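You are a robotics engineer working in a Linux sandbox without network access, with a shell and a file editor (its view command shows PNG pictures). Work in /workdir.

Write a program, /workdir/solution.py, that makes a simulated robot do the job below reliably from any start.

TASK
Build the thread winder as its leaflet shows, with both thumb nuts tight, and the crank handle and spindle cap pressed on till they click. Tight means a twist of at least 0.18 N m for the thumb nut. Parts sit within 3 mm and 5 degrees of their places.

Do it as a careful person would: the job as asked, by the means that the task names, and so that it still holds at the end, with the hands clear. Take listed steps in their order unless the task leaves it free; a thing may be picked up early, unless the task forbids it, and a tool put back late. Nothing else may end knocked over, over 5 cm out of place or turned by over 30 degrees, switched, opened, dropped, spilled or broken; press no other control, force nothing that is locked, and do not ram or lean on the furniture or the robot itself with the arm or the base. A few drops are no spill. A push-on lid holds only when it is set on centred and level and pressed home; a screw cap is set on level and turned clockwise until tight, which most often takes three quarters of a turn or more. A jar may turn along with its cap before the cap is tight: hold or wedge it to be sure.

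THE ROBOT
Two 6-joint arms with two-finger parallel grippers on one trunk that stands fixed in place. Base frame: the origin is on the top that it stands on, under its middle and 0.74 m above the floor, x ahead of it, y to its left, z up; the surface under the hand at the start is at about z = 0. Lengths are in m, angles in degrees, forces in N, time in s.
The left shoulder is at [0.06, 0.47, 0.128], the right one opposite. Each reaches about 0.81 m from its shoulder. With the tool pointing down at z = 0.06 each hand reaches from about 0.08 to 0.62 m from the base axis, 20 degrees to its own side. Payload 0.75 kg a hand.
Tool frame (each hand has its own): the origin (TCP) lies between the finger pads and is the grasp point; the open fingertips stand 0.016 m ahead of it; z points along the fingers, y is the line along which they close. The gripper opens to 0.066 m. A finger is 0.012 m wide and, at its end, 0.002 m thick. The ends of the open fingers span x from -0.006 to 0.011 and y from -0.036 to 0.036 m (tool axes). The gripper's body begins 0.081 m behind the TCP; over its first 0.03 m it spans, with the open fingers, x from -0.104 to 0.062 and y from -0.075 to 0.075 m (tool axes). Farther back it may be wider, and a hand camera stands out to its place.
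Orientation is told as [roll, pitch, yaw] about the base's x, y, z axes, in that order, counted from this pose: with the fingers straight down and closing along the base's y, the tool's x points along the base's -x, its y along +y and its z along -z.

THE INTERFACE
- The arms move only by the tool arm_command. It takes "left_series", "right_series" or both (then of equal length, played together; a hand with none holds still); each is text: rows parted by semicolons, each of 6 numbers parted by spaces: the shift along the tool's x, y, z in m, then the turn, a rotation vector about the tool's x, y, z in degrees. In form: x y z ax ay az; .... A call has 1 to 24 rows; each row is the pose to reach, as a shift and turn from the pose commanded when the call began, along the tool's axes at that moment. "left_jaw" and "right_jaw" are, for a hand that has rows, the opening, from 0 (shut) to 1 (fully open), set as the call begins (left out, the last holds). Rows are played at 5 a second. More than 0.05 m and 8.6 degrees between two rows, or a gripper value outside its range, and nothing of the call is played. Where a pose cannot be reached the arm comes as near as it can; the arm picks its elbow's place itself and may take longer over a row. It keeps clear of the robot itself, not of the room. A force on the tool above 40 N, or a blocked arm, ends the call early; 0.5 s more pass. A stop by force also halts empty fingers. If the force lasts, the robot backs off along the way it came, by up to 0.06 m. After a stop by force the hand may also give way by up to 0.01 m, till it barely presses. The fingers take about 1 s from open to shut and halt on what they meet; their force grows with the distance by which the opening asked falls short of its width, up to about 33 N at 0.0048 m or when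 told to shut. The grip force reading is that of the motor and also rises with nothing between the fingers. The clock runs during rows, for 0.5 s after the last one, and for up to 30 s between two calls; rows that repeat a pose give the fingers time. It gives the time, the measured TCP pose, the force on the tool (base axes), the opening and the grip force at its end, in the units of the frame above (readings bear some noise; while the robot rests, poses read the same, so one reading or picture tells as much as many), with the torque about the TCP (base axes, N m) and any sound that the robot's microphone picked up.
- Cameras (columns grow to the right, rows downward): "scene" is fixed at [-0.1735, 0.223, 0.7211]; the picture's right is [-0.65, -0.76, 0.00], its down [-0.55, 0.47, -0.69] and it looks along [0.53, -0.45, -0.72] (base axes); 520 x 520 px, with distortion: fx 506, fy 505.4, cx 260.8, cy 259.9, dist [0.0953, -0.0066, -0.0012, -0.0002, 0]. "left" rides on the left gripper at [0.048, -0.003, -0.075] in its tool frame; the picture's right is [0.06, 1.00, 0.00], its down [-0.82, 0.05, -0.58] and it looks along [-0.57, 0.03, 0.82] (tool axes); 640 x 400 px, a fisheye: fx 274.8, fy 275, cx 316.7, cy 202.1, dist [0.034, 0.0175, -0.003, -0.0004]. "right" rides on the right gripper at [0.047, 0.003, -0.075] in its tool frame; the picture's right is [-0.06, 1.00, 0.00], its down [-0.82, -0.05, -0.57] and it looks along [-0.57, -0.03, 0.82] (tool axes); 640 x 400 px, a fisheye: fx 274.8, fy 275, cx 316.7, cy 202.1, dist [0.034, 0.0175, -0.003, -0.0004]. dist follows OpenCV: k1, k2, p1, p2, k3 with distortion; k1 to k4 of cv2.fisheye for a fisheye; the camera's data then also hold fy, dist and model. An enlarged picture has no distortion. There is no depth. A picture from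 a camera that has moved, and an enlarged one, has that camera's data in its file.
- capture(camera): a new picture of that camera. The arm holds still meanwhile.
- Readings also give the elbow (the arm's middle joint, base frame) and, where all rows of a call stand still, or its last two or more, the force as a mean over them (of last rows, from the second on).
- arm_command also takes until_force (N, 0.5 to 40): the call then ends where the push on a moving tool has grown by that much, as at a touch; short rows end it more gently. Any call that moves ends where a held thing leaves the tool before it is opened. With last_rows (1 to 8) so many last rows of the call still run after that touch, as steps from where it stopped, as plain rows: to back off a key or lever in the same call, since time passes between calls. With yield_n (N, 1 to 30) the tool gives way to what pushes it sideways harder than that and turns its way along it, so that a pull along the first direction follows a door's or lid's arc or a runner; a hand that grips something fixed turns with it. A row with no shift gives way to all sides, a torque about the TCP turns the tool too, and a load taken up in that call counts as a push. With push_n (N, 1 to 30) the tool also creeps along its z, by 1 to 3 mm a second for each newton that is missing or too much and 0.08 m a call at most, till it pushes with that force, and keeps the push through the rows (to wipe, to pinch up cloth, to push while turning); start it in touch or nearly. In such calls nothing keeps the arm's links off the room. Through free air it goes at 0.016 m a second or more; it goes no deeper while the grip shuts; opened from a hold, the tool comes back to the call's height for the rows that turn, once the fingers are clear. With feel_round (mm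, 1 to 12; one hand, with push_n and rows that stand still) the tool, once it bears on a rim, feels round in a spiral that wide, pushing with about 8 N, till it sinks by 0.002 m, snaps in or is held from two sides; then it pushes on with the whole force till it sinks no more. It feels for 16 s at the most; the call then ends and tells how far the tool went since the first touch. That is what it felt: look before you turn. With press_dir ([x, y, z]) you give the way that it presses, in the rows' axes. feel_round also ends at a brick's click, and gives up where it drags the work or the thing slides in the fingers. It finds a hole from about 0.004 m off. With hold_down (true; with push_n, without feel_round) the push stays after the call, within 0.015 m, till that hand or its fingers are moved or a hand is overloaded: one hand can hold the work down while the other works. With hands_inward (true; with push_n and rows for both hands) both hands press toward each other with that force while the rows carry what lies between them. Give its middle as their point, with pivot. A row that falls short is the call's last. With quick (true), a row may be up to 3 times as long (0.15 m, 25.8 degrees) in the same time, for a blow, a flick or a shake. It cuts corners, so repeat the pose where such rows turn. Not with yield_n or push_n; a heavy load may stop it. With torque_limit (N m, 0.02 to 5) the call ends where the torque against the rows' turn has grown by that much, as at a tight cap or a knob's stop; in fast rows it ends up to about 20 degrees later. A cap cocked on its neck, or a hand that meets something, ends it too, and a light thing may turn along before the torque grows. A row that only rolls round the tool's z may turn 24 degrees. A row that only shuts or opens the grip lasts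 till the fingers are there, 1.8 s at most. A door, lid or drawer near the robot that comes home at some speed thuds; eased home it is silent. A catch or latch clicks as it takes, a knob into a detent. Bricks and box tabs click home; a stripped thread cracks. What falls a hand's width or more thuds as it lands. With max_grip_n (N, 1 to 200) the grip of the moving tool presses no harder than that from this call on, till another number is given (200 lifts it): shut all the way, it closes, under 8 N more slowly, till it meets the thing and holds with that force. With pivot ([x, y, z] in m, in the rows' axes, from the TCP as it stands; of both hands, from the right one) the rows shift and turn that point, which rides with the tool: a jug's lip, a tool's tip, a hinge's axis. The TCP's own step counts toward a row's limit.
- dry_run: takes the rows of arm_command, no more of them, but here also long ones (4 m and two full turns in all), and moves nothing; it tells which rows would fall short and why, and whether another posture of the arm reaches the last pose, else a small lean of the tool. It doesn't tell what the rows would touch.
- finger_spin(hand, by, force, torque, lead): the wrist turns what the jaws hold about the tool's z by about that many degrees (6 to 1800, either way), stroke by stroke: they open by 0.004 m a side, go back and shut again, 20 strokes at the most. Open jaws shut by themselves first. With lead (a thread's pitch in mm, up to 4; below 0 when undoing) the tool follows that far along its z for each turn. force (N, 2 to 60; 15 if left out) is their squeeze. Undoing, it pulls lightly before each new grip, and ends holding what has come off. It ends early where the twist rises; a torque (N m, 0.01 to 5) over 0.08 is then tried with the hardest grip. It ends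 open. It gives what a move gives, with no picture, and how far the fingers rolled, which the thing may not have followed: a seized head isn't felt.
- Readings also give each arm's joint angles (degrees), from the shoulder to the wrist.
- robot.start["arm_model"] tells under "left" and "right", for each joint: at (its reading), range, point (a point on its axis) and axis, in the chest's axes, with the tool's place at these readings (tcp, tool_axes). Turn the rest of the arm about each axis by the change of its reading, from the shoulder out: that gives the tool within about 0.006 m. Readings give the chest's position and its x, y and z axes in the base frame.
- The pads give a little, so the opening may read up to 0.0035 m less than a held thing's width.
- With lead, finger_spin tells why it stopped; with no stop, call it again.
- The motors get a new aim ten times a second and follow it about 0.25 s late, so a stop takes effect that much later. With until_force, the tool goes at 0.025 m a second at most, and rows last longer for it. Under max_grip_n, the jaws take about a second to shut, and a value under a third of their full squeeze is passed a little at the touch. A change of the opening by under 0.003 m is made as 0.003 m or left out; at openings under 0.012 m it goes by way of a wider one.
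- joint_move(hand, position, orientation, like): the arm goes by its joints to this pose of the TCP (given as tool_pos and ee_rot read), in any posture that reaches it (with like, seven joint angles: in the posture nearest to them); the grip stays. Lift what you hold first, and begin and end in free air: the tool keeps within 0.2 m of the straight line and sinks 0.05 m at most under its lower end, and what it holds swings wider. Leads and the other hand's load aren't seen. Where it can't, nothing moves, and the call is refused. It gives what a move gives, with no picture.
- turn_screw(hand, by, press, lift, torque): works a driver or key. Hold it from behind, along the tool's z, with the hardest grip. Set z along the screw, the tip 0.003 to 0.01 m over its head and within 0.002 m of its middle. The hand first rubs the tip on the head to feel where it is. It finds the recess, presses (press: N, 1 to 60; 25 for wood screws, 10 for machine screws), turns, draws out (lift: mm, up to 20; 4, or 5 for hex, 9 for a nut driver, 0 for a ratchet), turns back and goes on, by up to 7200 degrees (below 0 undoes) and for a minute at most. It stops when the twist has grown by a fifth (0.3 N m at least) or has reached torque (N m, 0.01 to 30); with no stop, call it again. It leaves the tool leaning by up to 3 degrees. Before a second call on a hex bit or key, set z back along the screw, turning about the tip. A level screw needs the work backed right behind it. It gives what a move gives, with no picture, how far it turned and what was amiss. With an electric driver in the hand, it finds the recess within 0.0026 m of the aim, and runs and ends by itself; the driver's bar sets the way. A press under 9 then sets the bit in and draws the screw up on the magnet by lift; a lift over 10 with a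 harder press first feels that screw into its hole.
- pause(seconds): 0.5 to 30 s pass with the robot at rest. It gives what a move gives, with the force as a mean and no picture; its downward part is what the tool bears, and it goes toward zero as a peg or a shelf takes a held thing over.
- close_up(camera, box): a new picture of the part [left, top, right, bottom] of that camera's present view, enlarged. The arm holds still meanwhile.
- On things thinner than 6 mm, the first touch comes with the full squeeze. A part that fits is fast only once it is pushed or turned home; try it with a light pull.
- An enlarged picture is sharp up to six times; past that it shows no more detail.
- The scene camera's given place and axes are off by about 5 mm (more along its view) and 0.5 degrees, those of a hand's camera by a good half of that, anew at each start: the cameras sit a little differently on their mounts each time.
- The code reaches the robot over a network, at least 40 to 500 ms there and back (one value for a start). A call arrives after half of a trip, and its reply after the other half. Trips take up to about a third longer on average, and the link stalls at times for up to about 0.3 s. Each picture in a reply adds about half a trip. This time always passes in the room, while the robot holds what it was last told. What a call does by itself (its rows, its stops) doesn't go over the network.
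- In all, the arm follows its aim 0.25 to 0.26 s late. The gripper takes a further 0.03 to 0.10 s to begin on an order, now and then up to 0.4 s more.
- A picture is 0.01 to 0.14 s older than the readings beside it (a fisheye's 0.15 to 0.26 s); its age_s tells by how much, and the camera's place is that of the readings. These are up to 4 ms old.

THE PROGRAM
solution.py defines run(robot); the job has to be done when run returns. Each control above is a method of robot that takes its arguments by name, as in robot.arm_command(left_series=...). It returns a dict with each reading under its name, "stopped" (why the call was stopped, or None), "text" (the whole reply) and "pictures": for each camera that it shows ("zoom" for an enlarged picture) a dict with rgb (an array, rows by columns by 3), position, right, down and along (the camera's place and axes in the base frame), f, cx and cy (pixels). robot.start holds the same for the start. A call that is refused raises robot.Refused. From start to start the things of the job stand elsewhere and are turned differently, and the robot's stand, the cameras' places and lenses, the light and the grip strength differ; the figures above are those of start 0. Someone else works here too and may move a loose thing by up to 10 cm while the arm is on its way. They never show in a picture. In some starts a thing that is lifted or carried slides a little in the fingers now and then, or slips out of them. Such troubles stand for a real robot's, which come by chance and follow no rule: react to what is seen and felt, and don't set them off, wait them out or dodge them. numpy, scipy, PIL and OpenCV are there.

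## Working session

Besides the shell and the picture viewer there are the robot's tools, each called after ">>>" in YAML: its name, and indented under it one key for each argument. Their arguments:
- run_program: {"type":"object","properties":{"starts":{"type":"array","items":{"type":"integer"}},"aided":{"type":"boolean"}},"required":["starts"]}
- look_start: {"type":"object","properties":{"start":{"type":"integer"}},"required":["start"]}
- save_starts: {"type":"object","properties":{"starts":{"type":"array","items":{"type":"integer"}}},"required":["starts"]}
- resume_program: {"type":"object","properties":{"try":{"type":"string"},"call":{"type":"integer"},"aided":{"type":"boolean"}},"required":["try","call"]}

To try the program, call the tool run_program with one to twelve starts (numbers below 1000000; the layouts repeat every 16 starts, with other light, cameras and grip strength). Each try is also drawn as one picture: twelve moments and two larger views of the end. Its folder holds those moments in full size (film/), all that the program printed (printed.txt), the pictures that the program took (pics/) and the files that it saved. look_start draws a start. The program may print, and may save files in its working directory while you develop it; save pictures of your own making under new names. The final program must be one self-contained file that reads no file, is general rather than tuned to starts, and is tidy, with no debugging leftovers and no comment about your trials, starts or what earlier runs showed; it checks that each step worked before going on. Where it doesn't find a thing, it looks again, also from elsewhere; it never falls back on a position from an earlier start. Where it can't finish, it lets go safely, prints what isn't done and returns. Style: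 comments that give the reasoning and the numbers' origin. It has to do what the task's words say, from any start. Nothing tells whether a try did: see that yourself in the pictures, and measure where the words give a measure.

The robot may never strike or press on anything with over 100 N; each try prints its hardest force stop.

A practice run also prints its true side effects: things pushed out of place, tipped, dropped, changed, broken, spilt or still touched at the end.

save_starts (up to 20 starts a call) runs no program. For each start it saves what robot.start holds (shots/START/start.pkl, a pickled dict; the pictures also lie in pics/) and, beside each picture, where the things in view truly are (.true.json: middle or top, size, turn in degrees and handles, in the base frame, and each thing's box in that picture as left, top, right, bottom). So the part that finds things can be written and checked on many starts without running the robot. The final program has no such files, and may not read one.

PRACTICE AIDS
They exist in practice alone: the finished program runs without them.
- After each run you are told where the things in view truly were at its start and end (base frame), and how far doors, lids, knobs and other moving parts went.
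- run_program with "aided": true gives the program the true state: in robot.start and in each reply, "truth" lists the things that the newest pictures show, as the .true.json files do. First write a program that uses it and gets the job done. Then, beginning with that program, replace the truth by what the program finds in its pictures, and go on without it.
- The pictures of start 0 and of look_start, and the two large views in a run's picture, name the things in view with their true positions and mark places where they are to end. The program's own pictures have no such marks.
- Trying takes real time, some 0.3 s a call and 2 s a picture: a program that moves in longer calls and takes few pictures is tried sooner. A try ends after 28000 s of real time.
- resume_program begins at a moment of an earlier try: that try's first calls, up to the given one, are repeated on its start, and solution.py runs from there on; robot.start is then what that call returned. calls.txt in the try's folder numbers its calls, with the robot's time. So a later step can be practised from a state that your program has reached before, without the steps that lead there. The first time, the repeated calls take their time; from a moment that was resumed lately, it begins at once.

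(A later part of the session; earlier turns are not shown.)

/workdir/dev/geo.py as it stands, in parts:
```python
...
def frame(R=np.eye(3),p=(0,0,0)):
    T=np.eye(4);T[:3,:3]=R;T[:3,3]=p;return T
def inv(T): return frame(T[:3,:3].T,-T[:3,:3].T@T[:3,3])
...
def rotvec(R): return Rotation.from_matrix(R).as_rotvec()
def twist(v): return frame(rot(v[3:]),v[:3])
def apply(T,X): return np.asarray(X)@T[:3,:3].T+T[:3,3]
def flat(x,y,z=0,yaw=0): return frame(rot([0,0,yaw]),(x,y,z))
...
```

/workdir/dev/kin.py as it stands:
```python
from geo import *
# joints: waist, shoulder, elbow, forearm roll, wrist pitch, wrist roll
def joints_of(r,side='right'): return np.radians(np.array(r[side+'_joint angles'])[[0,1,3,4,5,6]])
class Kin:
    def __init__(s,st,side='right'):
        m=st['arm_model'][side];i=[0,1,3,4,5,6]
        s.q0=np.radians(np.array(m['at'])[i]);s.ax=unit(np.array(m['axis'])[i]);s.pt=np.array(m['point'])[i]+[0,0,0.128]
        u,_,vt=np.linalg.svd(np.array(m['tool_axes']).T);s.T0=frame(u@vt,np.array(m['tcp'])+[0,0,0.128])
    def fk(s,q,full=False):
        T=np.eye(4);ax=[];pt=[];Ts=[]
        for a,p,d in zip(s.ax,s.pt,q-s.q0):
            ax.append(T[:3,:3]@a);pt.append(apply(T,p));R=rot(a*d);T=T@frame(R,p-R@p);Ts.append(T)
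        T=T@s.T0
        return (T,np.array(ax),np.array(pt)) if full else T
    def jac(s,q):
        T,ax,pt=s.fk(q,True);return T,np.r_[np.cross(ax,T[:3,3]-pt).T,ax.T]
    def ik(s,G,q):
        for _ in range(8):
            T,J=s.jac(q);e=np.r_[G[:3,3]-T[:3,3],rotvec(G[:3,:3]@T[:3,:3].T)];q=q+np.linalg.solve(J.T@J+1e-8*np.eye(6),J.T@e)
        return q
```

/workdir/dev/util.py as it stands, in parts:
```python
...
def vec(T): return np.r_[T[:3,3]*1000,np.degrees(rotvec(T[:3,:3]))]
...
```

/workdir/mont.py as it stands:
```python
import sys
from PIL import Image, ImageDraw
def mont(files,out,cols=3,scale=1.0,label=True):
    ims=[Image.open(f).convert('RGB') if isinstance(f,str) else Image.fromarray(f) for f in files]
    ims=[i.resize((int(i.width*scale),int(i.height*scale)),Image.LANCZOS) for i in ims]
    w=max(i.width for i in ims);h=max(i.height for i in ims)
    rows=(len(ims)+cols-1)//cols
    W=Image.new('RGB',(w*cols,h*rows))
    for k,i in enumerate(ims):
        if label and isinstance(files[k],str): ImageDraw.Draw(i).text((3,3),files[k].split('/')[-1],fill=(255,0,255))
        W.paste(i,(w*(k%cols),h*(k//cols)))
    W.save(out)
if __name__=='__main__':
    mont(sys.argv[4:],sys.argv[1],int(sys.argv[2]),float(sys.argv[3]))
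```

```bash
cd /workdir; cat > /tmp/t2.py <<'E'
exec(open('/workdir/dev/util.py').read())
from kin import *
from scipy.optimize import least_squares
res=pickle.load(open('/workdir/dev/calib.pkl','rb'))
def grav(K,q):
    # lever arms of unit weights at elbow, mid forearm, wrist, hand, about each joint
    T,ax,pt=K.fk(q,True);g=np.array([0,0,-1.])
    hand=apply(T,[-0.01,0,-0.11]);
    tau=np.zeros(6)
    for m,X,n in ((0.8,(pt[1]+pt[2])/2+(pt[2]-pt[1])*0.2,2),(0.7,pt[3],3),(0.85,hand,6)):
        for j in range(n): tau[j]+=ax[j]@np.cross(X-pt[j],g*m*9.81)
    return tau
for mode in ('off','grav','grav+gain','grav+back','grav+back+gain','all'):
  print('==',mode)
  for s,d in res.items():
    K=Kin(d['st']);L=[l for l in d['L'] if l['q']>0.62]
    Q=np.array([K.ik(l['pose']@inv(d['M']),joints_of(l['r'])) for l in L]);Q0=np.array([joints_of(l['r0']) for l in L])
    G=np.array([grav(K,q) for q in Q]);S=np.tanh((Q-Q0)/0.005)
    Ws=[np.linalg.cholesky(np.linalg.inv(l['cov']*4+np.diag([.0002]*3+[.001]*3)**2)).T for l in L]
    def err(x,raw=False):
        B=d['B']@flat(x[0],x[1],x[2],x[3]);M=d['M']@twist(x[4:10]);R=[]
        for l,q,g,sg,W in zip(L,Q,G,S,Ws):
            dq=x[10:16].copy()
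            if 'grav' in mode or mode=='all': dq+=x[16:22]*g
            if 'back' in mode or mode=='all': dq+=x[22:28]*sg
            if 'gain' in mode or mode=='all': dq+=x[28:34]*(q-Q.mean(0))
            if mode=='all': dq+=x[34:40]*np.tanh(g/0.05)
            Tp=l['pose']@inv(K.fk(q+dq)@M)@B
            D=frame(p=-l['piv'])@inv(l['T'])@Tp@frame(p=l['piv']);e=np.r_[D[:3,3],rotvec(D[:3,:3])]
            R.append(e if raw else W@e)
        return np.array(R) if raw else np.r_[np.concatenate(R),x/np.r_[.001,.001,.0005,.01,[.003]*3,[.01]*3,[.1]*30]]
    r=least_squares(err,np.zeros(40),loss='soft_l1',max_nfev=8,x_scale=0.01);x=r.x;E=err(x,True)
    print(s,'cost',round(r.cost),'rms',np.median(abs(E),0)*1.48*np.r_[[1000]*3,[57.3]*3],'base',x[:4]*[1e3,1e3,1e3,57.3],'mount',vec(twist(x[4:10])))
    if mode!='off': print('    off',np.degrees(x[10:16]),'grav',np.degrees(x[16:22]),'back',np.degrees(x[22:28]),'gain',x[28:34],np.degrees(x[34:40]))
E
time python3 /tmp/t2.py
```

```text
== off
5 cost 538 rms [1.307 1.471 1.172 0.604 0.272 0.106] base [ -2.774 -15.159 -12.339  -0.248] mount [-0.423 -0.691  5.899  0.034  0.705 -1.003]
3 cost 262 rms [0.867 1.221 1.218 0.505 0.383 0.126] base [ 0.697 -2.561 -0.213 -0.317] mount [ 0.515  0.922  0.142  0.065  0.045 -0.347]
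6 cost 277 rms [1.437 0.515 0.996 0.214 0.62  0.095] base [ 3.071 -4.    -2.32  -0.37 ] mount [ 0.762  1.481 -2.184  0.149  0.662 -0.786]
2 cost 149 rms [0.698 1.037 0.646 0.413 0.189 0.091] base [ 1.054  3.776 -4.007  0.135] mount [ 0.747  2.368  2.939 -0.002  0.796 -1.077]
== grav
5 cost 400 rms [0.993 0.734 1.033 0.341 0.176 0.092] base [ -3.596 -15.177  -9.645  -0.004] mount [-0.224  1.588  3.583  0.13   0.806 -1.279]
    off [-0.323 -0.129 -0.08   3.127  1.891 -1.533] grav [ 0.    -0.016  0.266  0.06  -0.506  0.01 ] back [0. 0. 0. 0. 0. 0.] gain [0. 0. 0. 0. 0. 0.] [0. 0. 0. 0. 0. 0.]
3 cost 473 rms [1.793 1.758 1.666 0.716 0.805 0.162] base [-0.88  -4.392 -0.292 -0.317] mount [ 0.525  0.837 -0.209  0.028  0.113 -0.332]
    off [ 0.242  0.054  0.026 -0.609  0.053 -0.336] grav [-0.     0.015  0.077  0.015 -0.002  0.   ] back [0. 0. 0. 0. 0. 0.] gain [0. 0. 0. 0. 0. 0.] [0. 0. 0. 0. 0. 0.]
6 cost 681 rms [1.469 1.974 1.141 0.687 0.308 0.149] base [ 0.294 -6.892 -3.301 -0.609] mount [ 0.113  0.647 -4.083  0.044  0.433 -0.794]
    off [ 0.495  0.079  0.085 -1.112  0.285 -0.9  ] grav [-0.    -0.007  0.307  0.074 -0.045 -0.001] back [0. 0. 0. 0. 0. 0.] gain [0. 0. 0. 0. 0. 0.] [0. 0. 0. 0. 0. 0.]
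2 cost 750 rms [1.377 4.22  1.125 1.766 0.37  0.451] base [-2.231 -2.553  1.711 -0.586] mount [ 2.49   2.301  2.08  -0.075  0.441 -0.805]
    off [ 0.515  0.043 -0.021 -0.861 -0.083 -0.907] grav [-0.     0.07  -0.128  0.008  0.027 -0.   ] back [0. 0. 0. 0. 0. 0.] gain [0. 0. 0. 0. 0. 0.] [0. 0. 0. 0. 0. 0.]
== grav+gain
5 cost 446 rms [0.983 0.88  1.496 0.314 0.276 0.131] base [ -3.095 -15.603  -7.469  -0.014] mount [-0.882  4.14  -0.256  0.06   0.8   -1.321]
    off [-0.309  0.085  0.063  3.287  1.426 -1.565] grav [ 0.    -0.048  0.353 -0.124 -0.098  0.007] back [ 0. -0.  0.  0. -0. -0.] gain [-0.006 -0.    -0.004  0.002  0.012 -0.001] [0. 0. 0. 0. 0. 0.]
3 cost 462 rms [1.762 1.786 1.614 0.674 0.768 0.173] base [-0.864 -4.304 -0.431 -0.314] mount [ 0.499  0.83  -0.2    0.026  0.106 -0.326]
    off [ 0.241  0.051  0.024 -0.621  0.057 -0.326] grav [-0.     0.023  0.071  0.013 -0.003  0.   ] back [-0.  0. -0. -0. -0. -0.] gain [-0.    -0.001  0.001  0.     0.    -0.001] [0. 0. 0. 0. 0. 0.]
6 cost 996 rms [2.515 1.16  1.07  0.713 0.992 1.353] base [-2.177 -7.396 -2.459 -0.466] mount [ 1.505  0.405 -3.275  0.013  0.293 -0.587]
    off [ 0.322  0.05   0.065 -0.735  0.186 -0.646] grav [-0.    -0.022  0.255  0.04  -0.02  -0.001] back [-0.  0.  0.  0. -0.  0.] gain [-0.001 -0.001  0.    -0.     0.001 -0.001] [0. 0. 0. 0. 0. 0.]
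2 cost 279 rms [0.971 1.522 0.675 0.668 0.184 0.189] base [-0.521  2.463  2.43  -0.391] mount [ 1.719  1.926  2.809 -0.076  0.584 -0.899]
    off [ 0.401  0.025 -0.033 -1.567 -0.208 -1.072] grav [ 0.     0.052 -0.199  0.04   0.022 -0.   ] back [ 0.  0. -0. -0.  0. -0.] gain [ 0.002 -0.     0.005 -0.    -0.002 -0.   ] [0. 0. 0. 0. 0. 0.]
== grav+back
5 cost 456 rms [1.041 0.96  1.249 0.322 0.159 0.119] base [ -3.096 -15.922 -10.941  -0.048] mount [-0.336  1.157  4.054  0.139  0.791 -1.238]
    off [-0.277 -0.149 -0.063  3.152  1.77  -1.49 ] grav [-0.    -0.021  0.312 -0.027 -0.43   0.012] back [ 0.044 -0.04   0.002 -0.018 -0.016  0.017] gain [0. 0. 0. 0. 0. 0.] [0. 0. 0. 0. 0. 0.]
3 cost 540 rms [2.008 1.832 1.483 0.69  0.887 0.285] base [-1.252 -4.407 -0.29  -0.289] mount [ 0.637  0.812 -0.173  0.023  0.108 -0.306]
    off [ 0.21   0.049  0.023 -0.53   0.05  -0.311] grav [ 0.     0.021  0.069  0.014 -0.003  0.   ] back [-0.012 -0.038  0.011  0.033  0.008  0.015] gain [0. 0. 0. 0. 0. 0.] [0. 0. 0. 0. 0. 0.]
6 cost 657 rms [1.863 1.96  1.133 0.746 0.686 0.788] base [-1.483 -8.2   -2.858 -0.549] mount [ 1.903  0.843 -3.61   0.029  0.359 -0.677]
    off [ 0.399  0.068  0.071 -0.87   0.22  -0.757] grav [-0.     0.002  0.266  0.048 -0.021 -0.001] back [-0.052 -0.008 -0.013  0.137  0.01   0.003] gain [0. 0. 0. 0. 0. 0.] [0. 0. 0. 0. 0. 0.]
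2 cost 765 rms [1.556 4.604 0.993 1.823 0.414 0.337] base [-2.616 -2.734  1.545 -0.585] mount [ 2.53   2.52   2.347 -0.081  0.433 -0.779]
    off [ 0.507  0.037 -0.023 -0.812 -0.073 -0.881] grav [-0.     0.074 -0.129  0.005  0.026  0.   ] back [ 0.141  0.01   0.03   0.123  0.053 -0.157] gain [0. 0. 0. 0. 0. 0.] [0. 0. 0. 0. 0. 0.]
== grav+back+gain
5 cost 430 rms [1.102 0.857 1.515 0.37  0.286 0.119] base [ -2.296 -14.977  -5.929   0.002] mount [-1.154  4.868 -1.494  0.054  0.815 -1.288]
    off [-0.304  0.041  0.057  3.157  1.421 -1.547] grav [ 0.    -0.066  0.395 -0.1   -0.067  0.008] back [-0.041  0.006 -0.032 -0.044  0.018  0.044] gain [-0.008  0.    -0.004  0.002  0.012 -0.001] [0. 0. 0. 0. 0. 0.]
3 cost 534 rms [2.008 1.853 1.486 0.672 0.865 0.268] base [-1.299 -4.354 -0.379 -0.29 ] mount [ 0.609  0.802 -0.199  0.02   0.106 -0.304]
    off [ 0.212  0.047  0.021 -0.528  0.052 -0.308] grav [-0.     0.028  0.064  0.013 -0.004  0.   ] back [-0.014 -0.037  0.009  0.027  0.004  0.015] gain [ 0.    -0.     0.001 -0.     0.    -0.001] [0. 0. 0. 0. 0. 0.]
6 cost 657 rms [2.04  1.931 1.129 0.725 0.685 0.736] base [-1.739 -8.049 -2.839 -0.549] mount [ 1.892  0.783 -3.594  0.015  0.36  -0.674]
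    off [ 0.398  0.065  0.068 -0.862  0.214 -0.754] grav [-0.     0.008  0.258  0.046 -0.021 -0.001] back [-0.054 -0.005 -0.016  0.132  0.018 -0.001] gain [-0.001 -0.001  0.001 -0.     0.001 -0.002] [0. 0. 0. 0. 0. 0.]
2 cost 553 rms [1.107 3.244 0.799 1.311 0.244 0.316] base [-1.986 -0.566  2.052 -0.598] mount [ 1.894  2.451  2.467 -0.07   0.521 -0.897]
    off [ 0.552  0.033 -0.029 -1.127 -0.121 -1.031] grav [ 0.     0.072 -0.17   0.02   0.029 -0.   ] back [ 0.1   -0.003  0.019  0.14   0.05  -0.125] gain [ 0.001 -0.     0.003 -0.    -0.002 -0.001] [0. 0. 0. 0. 0. 0.]
== all
5 cost 1914 rms [ 1.57  11.61   2.17   4.911  0.573  0.595] base [-1.942 -0.921 -5.008 -0.42 ] mount [ 0.205  3.978 -1.323 -0.015  0.245 -0.437]
    off [ 0.39  -0.01   0.091  0.285  0.272 -0.499] grav [ 0.    -0.127  0.379 -0.012 -0.038  0.001] back [ 0.038  0.092 -0.092  0.026 -0.013  0.012] gain [-0.001 -0.    -0.002  0.     0.002 -0.   ] [ 0.    -0.01   0.091 -0.191 -0.213  0.014]
3 cost 543 rms [2.035 1.81  1.51  0.681 0.876 0.309] base [-1.391 -4.204 -0.421 -0.282] mount [ 0.577  0.743 -0.12   0.02   0.101 -0.296]
    off [ 0.204  0.041  0.018 -0.527  0.049 -0.299] grav [ 0.     0.024  0.053  0.011 -0.004  0.   ] back [-0.01  -0.036  0.009  0.004 -0.     0.019] gain [-0.    -0.     0.001  0.     0.    -0.001] [ 0.     0.041  0.018  0.005 -0.005  0.002]
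6 cost 546 rms [1.006 0.905 0.878 0.349 0.392 1.094] base [ 1.399 -6.84  -3.51  -0.714] mount [ 0.916  1.432 -3.875  0.083  0.65  -0.904]
    off [ 0.609  0.088  0.072 -1.604  0.356 -1.115] grav [ 0.     0.03   0.221  0.074 -0.028 -0.002] back [-0.018  0.004  0.053  0.104 -0.013  0.037] gain [-0.002 -0.001  0.002 -0.001  0.002 -0.   ] [ 0.     0.088  0.072 -0.016 -0.119 -0.035]
2 cost 547 rms [1.107 3.445 0.777 1.365 0.238 0.316] base [-2.065 -0.665  1.881 -0.597] mount [ 2.1    2.536  2.59  -0.066  0.511 -0.905]
    off [ 0.548  0.029 -0.029 -1.127 -0.116 -1.031] grav [-0.     0.071 -0.162  0.016  0.03  -0.   ] back [ 0.087 -0.011  0.015  0.126  0.031 -0.13 ] gain [ 0.001 -0.     0.003  0.    -0.002 -0.   ] [-0.     0.029 -0.029  0.047  0.002 -0.009]
real	1m31.545s
user	1m44.286s
sys	0m0.088s
```

```bash
cd /workdir; cat > dev/fitarm.py <<'E'
exec(open('/workdir/dev/util.py').read())
from kin import *
res=pickle.load(open('/workdir/dev/calib.pkl','rb'))
def grav(K,q):
    T,ax,pt=K.fk(q,True);g=np.array([0,0,-1.])
    hand=apply(T,[-0.01,0,-0.11]);tau=np.zeros(6)
    for m,X,n in ((0.8,(pt[1]+pt[2])/2+(pt[2]-pt[1])*0.2,2),(0.7,pt[3],3),(0.85,hand,6)):
        for j in range(n): tau[j]+=ax[j]@np.cross(X-pt[j],g*m*9.81)
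    return tau
def prep(d):
    K=Kin(d['st']);L=[l for l in d['L'] if l['q']>0.62];out=[]
    for l in L:
        Tt=l['pose']@inv(d['M']);q=K.ik(Tt,joints_of(l['r']));T,J=K.jac(q)
        true=d['B']@inv(l['T'])@Tt      # true tool pose if the mount were exact
        e=np.r_[true[:3,3]-Tt[:3,3],rotvec(true[:3,:3]@Tt[:3,:3].T)]
        R=np.kron(np.eye(2),d['B'][:3,:3]);cov=R@l['cov']@R.T
        out.append(dict(q=q,J=J,T=Tt,e=e,cov=cov,g=grav(K,q),s=np.tanh((q-joints_of(l['r0']))/0.005),qc=K.ik(frame(l['cR'],l['cp']),q),l=l))
    return K,out
def skew(v): return np.array([[0,-v[2],v[1]],[v[2],0,-v[0]],[-v[1],v[0],0]])
def solve(O,feats,B):
    A=[];W=[]
    for o in O:
        R=o['T'][:3,:3];p=o['T'][:3,3]-B[:3,3]
        cols=[np.kron(np.eye(2),R),np.r_[np.c_[np.eye(3),-skew(p)],np.c_[np.zeros((3,3)),np.eye(3)]]]
        sig=[.002,.002,.002,.004,.004,.004,.0004,.0004,.0005,.0003,.0003,.006]
        for f,sg in feats: c=f(o);cols.append(c);sig+=[sg]*c.shape[1]
        A.append(np.concatenate(cols,1));W.append(np.linalg.cholesky(np.linalg.inv(o['cov']*2+np.diag([.0002]*3+[.0007]*3)**2)).T)
    A=np.array(A);W=np.array(W);e=np.array([o['e'] for o in O]);w=np.ones(len(O))
    for it in range(6):
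        AA=((W@A)*w[:,None,None]).reshape(-1,A.shape[2]);b=((W@e[...,None])[...,0]*w[:,None]).ravel()
        x=np.linalg.solve(AA.T@AA+np.diag(np.array(sig)**-2.),AA.T@b);r=e-A@x;m=np.linalg.norm((W@r[...,None])[...,0],axis=1);w=1/np.sqrt(1+(m/np.median(m)/2)**2)
    return x,r,np.median(m)
U=np.r_[[1000]*3,[57.3]*3]
OFFS=(lambda o:o['J'],0.05)
GRAV=(lambda o:o['J']*o['g'],0.03)
BACK=(lambda o:o['J']*o['s'],0.02)
GAIN=(lambda o:o['J']*(o['q']-[.8,0,1.9,0,1.3,.8]),0.03)
SIN=(lambda o:np.c_[o['J']*np.sin(o['q']),o['J']*np.cos(o['q'])],0.03)
SGN=(lambda o:o['J']*np.tanh(o['g']/0.05),0.03)
WORLD=(lambda o:np.eye(6),0.05)
TOOL=(lambda o:np.kron(np.eye(2),o['T'][:3,:3]),0.05)
LAG=(lambda o:o['J']*(o['qc']-o['q']),1)
if __name__=='__main__':
  P={s:prep(d) for s,d in res.items()}
  for name in ['OFFS','WORLD','OFFS,WORLD','OFFS,TOOL','OFFS,GRAV','OFFS,GRAV,TOOL','OFFS,GRAV,TOOL,BACK','OFFS,GRAV,TOOL,SGN','OFFS,GRAV,TOOL,GAIN','OFFS,GRAV,TOOL,SIN','OFFS,GRAV,TOOL,LAG','OFFS,GRAV,TOOL,WORLD']:
    print('==',name)
    for s,(K,O) in P.items():
        x,r,m=solve(O,eval('['+name+']'),res[s]['B']);print(s,round(m,2),np.median(abs(r),0)*1.48*U)
  for s,(K,O) in P.items():
    print(s);print(np.array([np.r_[o['T'][:3,3],np.degrees(o['q']).round(),o['e']*U] for o in O[:20:2]]).round(2))
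E
python3 dev/fitarm.py
```

```text
== OFFS
5 2.67 [0.737 0.688 0.74  0.214 0.374 0.065]
3 3.33 [1.248 0.566 1.279 0.246 0.572 0.101]
6 2.35 [0.486 0.536 0.894 0.267 0.205 0.092]
2 2.17 [0.516 0.411 0.616 0.115 0.206 0.072]
== WORLD
5 11.78 [1.275 1.848 1.214 0.622 0.408 0.653]
3 6.03 [1.633 0.785 1.345 0.413 0.589 0.26 ]
6 7.47 [1.068 1.115 1.027 0.275 0.445 0.29 ]
2 7.3 [1.033 1.294 1.094 0.337 0.407 0.296]
== OFFS,WORLD
5 2.57 [0.66  0.648 0.729 0.187 0.279 0.059]
3 3.09 [1.023 0.472 1.238 0.232 0.556 0.092]
6 2.28 [0.464 0.521 0.872 0.249 0.233 0.089]
2 1.98 [0.522 0.456 0.654 0.118 0.255 0.078]
== OFFS,TOOL
5 2.67 [0.738 0.7   0.74  0.213 0.377 0.065]
3 3.32 [1.243 0.568 1.279 0.246 0.57  0.101]
6 2.35 [0.475 0.531 0.896 0.263 0.205 0.092]
2 2.17 [0.52  0.41  0.617 0.115 0.205 0.072]
== OFFS,GRAV
5 2.61 [0.711 0.645 0.71  0.243 0.299 0.056]
3 3.24 [1.309 0.536 1.375 0.312 0.563 0.101]
6 2.17 [0.431 0.546 0.853 0.218 0.19  0.099]
2 1.87 [0.498 0.45  0.582 0.164 0.217 0.085]
== OFFS,GRAV,TOOL
5 2.61 [0.702 0.649 0.708 0.242 0.299 0.056]
3 3.24 [1.305 0.532 1.374 0.311 0.561 0.101]
6 2.17 [0.447 0.559 0.85  0.225 0.191 0.1  ]
2 1.87 [0.509 0.444 0.582 0.165 0.212 0.085]
== OFFS,GRAV,TOOL,BACK
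5 2.65 [0.648 0.655 0.727 0.239 0.302 0.067]
3 3.15 [1.294 0.539 1.383 0.314 0.56  0.107]
6 2.15 [0.45  0.545 0.823 0.231 0.184 0.092]
2 1.86 [0.51  0.498 0.611 0.168 0.217 0.085]
== OFFS,GRAV,TOOL,SGN
5 2.6 [0.711 0.644 0.706 0.245 0.297 0.057]
3 3.29 [1.282 0.569 1.369 0.304 0.568 0.104]
6 2.19 [0.441 0.551 0.856 0.224 0.189 0.1  ]
2 1.92 [0.53  0.417 0.566 0.163 0.214 0.083]
== OFFS,GRAV,TOOL,GAIN
5 2.59 [0.696 0.674 0.739 0.237 0.339 0.054]
3 3.08 [1.254 0.547 1.217 0.329 0.52  0.096]
6 1.98 [0.409 0.466 0.808 0.2   0.2   0.093]
2 1.68 [0.556 0.385 0.52  0.116 0.231 0.121]
== OFFS,GRAV,TOOL,SIN
5 2.56 [0.69  0.627 0.776 0.222 0.298 0.062]
3 3.05 [1.312 0.524 1.241 0.306 0.509 0.094]
6 1.9 [0.372 0.445 0.8   0.207 0.173 0.098]
2 1.7 [0.537 0.368 0.521 0.13  0.24  0.106]
== OFFS,GRAV,TOOL,LAG
5 2.6 [0.67  0.629 0.614 0.253 0.291 0.079]
3 3.27 [1.301 0.521 1.358 0.316 0.562 0.099]
6 2.05 [0.437 0.549 0.878 0.212 0.194 0.092]
2 1.86 [0.533 0.432 0.579 0.161 0.211 0.083]
== OFFS,GRAV,TOOL,WORLD
5 2.4 [0.642 0.601 0.677 0.217 0.241 0.064]
3 3.04 [1.088 0.561 1.328 0.291 0.503 0.086]
6 2.12 [0.492 0.638 0.789 0.2   0.251 0.091]
2 1.75 [0.506 0.523 0.498 0.181 0.235 0.092]
5
[[   0.26   -0.2     0.11   54.      0.    113.     -0.     67.    -14.      2.23   -5.78    4.29   -0.47    3.85    1.51]
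 [   0.22   -0.19    0.11   61.     -1.    115.      0.     67.      1.      2.99   -6.66    4.36   -0.81    4.07    1.47]
 [   0.23   -0.22    0.1    55.     -5.    120.      0.     65.    103.      3.64  -10.51    3.42   -0.4     4.24    1.47]
 [   0.24   -0.23    0.13   53.     -8.    119.     -0.     69.     28.      3.43   -6.24    3.89   -0.36    4.17    1.58]
 [   0.22   -0.2     0.16   59.     -5.    110.     -0.     75.    -49.      0.23   -6.78    5.21   -0.67    3.92    1.94]
 [   0.26   -0.17    0.13   57.      4.    103.     -0.     74.    129.      2.63  -11.91    5.42   -0.24    4.12    1.89]
 [   0.22   -0.22    0.14   58.     -9.    118.      0.     72.   -103.     -1.81   -8.46    4.45   -0.3     4.01    1.67]
 [   0.25   -0.19    0.12   56.      1.    110.      0.     70.     55.      4.81   -8.53    3.56   -0.43    4.41    1.59]
 [   0.26   -0.17    0.12   57.      4.    107.     -0.     70.     53.      5.13   -8.55    4.1    -0.56    4.28    1.66]
 [   0.22   -0.23    0.11   57.     -8.    122.      0.     66.    -93.     -0.97   -7.91    4.26   -0.17    4.18    1.37]]
3
[[  0.27  -0.27   0.12  43.    -8.   121.    -0.    68.   -53.     1.55   0.09   0.17  -1.48  -1.17   1.66]
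 [  0.27  -0.16   0.15  56.     4.   100.     0.    77.    63.     2.62  -0.28   0.1   -0.77  -1.     1.36]
 [  0.2   -0.23   0.12  60.    -9.   122.     0.    68.    95.     4.32  -1.17  -1.12  -1.03  -0.41   1.66]
 [  0.22  -0.12   0.15  66.     6.    98.     0.    76.    95.     4.8   -1.41   0.61  -0.13   0.24   1.82]
 [  0.24  -0.24   0.13  52.    -8.   119.    -0.    71.   -53.     1.75   0.21   0.2   -1.33  -1.18   1.62]
 [  0.28  -0.24   0.1   47.    -2.   117.     0.    65.   103.     3.48  -1.14  -1.39  -1.04  -0.26   1.64]
 [  0.23  -0.2    0.15  58.    -5.   111.     0.    75.    68.     4.98  -0.02  -1.37  -1.21  -0.18   1.47]
 [  0.26  -0.29   0.1   42.   -10.   127.    -0.    64.   -12.     3.22   0.24  -0.95  -1.74  -0.02   1.45]
 [  0.23  -0.21   0.12  57.    -4.   115.    -0.    70.   130.     3.1   -1.54  -0.46  -0.69  -0.8    1.5 ]
 [  0.24  -0.25   0.15  51.   -11.   118.     0.    73.    46.     4.74  -0.51  -1.33  -1.27  -0.26   1.48]]
6
[[  0.23  -0.19   0.12  59.    -3.   113.    -0.    70.   -89.     4.34  -7.08   1.22  -1.94  -0.69   3.27]
 [  0.27  -0.22   0.14  51.    -3.   110.    -0.    74.   -61.     2.36  -4.92   2.09  -2.68  -0.58   3.41]
 [  0.23  -0.21   0.11  57.    -5.   119.    -0.    66.   155.     6.07  -4.42   1.23  -1.73  -0.73   3.43]
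 [  0.21  -0.18   0.14  63.    -2.   110.    -0.    73.   -92.     4.92  -7.11   1.08  -2.    -0.91   3.18]
 [  0.21  -0.21   0.1   61.    -5.   122.    -0.    64.   162.     6.43  -4.66   0.53  -1.79  -0.94   3.53]
 [  0.27  -0.14   0.15  58.     9.    95.     0.    77.   166.     5.85  -3.76   2.63  -1.83  -1.17   3.01]
 [  0.21  -0.21   0.16  61.    -9.   114.    -0.    76.   -77.     4.49  -6.95   2.42  -2.31  -0.8    3.24]
 [  0.24  -0.14   0.14  61.     6.   100.    -0.    75.   -67.     3.27  -5.93   1.56  -2.14  -0.73   3.21]
 [  0.23  -0.21   0.11  57.    -2.   117.    -0.    67.   108.     4.88  -3.16   0.78  -1.79  -0.59   3.5 ]
 [  0.2   -0.18   0.12  65.    -3.   114.    -0.    69.   156.     6.67  -4.     0.76  -1.87  -0.96   3.38]]
2
[[   0.22   -0.2     0.13   59.     -5.    115.      0.     70.     36.      4.12    5.37   -1.25   -0.17   -1.87    3.55]
 [   0.25   -0.25    0.11   50.     -8.    122.      0.     67.    104.      4.83   -0.75   -1.05   -0.43   -2.01    3.77]
 [   0.29   -0.25    0.13   45.     -4.    113.      0.     72.     73.      4.72    0.33   -0.62   -0.6    -2.36    3.56]
 [   0.23   -0.29    0.12   48.    -17.    130.      0.     67.    110.      4.68   -1.58   -1.1    -0.59   -1.92    3.69]
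 [   0.26   -0.24    0.14   49.     -7.    115.     -0.     74.   -103.     -2.62    0.47   -0.83   -0.36   -2.2     3.39]
 [   0.22   -0.26    0.13   52.    -15.    124.      0.     71.     97.      5.55    0.01   -1.1    -0.46   -1.97    3.64]
 [   0.27   -0.2     0.14   52.     -1.    108.      0.     73.     69.      5.21    2.15   -1.11   -0.37   -2.16    3.48]
 [   0.26   -0.25    0.15   47.     -8.    115.      0.     75.     18.      3.9     3.91   -1.12   -0.52   -2.02    3.5 ]
 [   0.24   -0.25    0.14   51.    -10.    119.      0.     73.     -6.      2.6     5.2    -1.4    -0.53   -1.76    3.55]
 [   0.26   -0.16    0.12   57.      6.    104.      0.     71.    -74.     -2.17    3.4    -1.19   -0.09   -2.06    3.47]]
```

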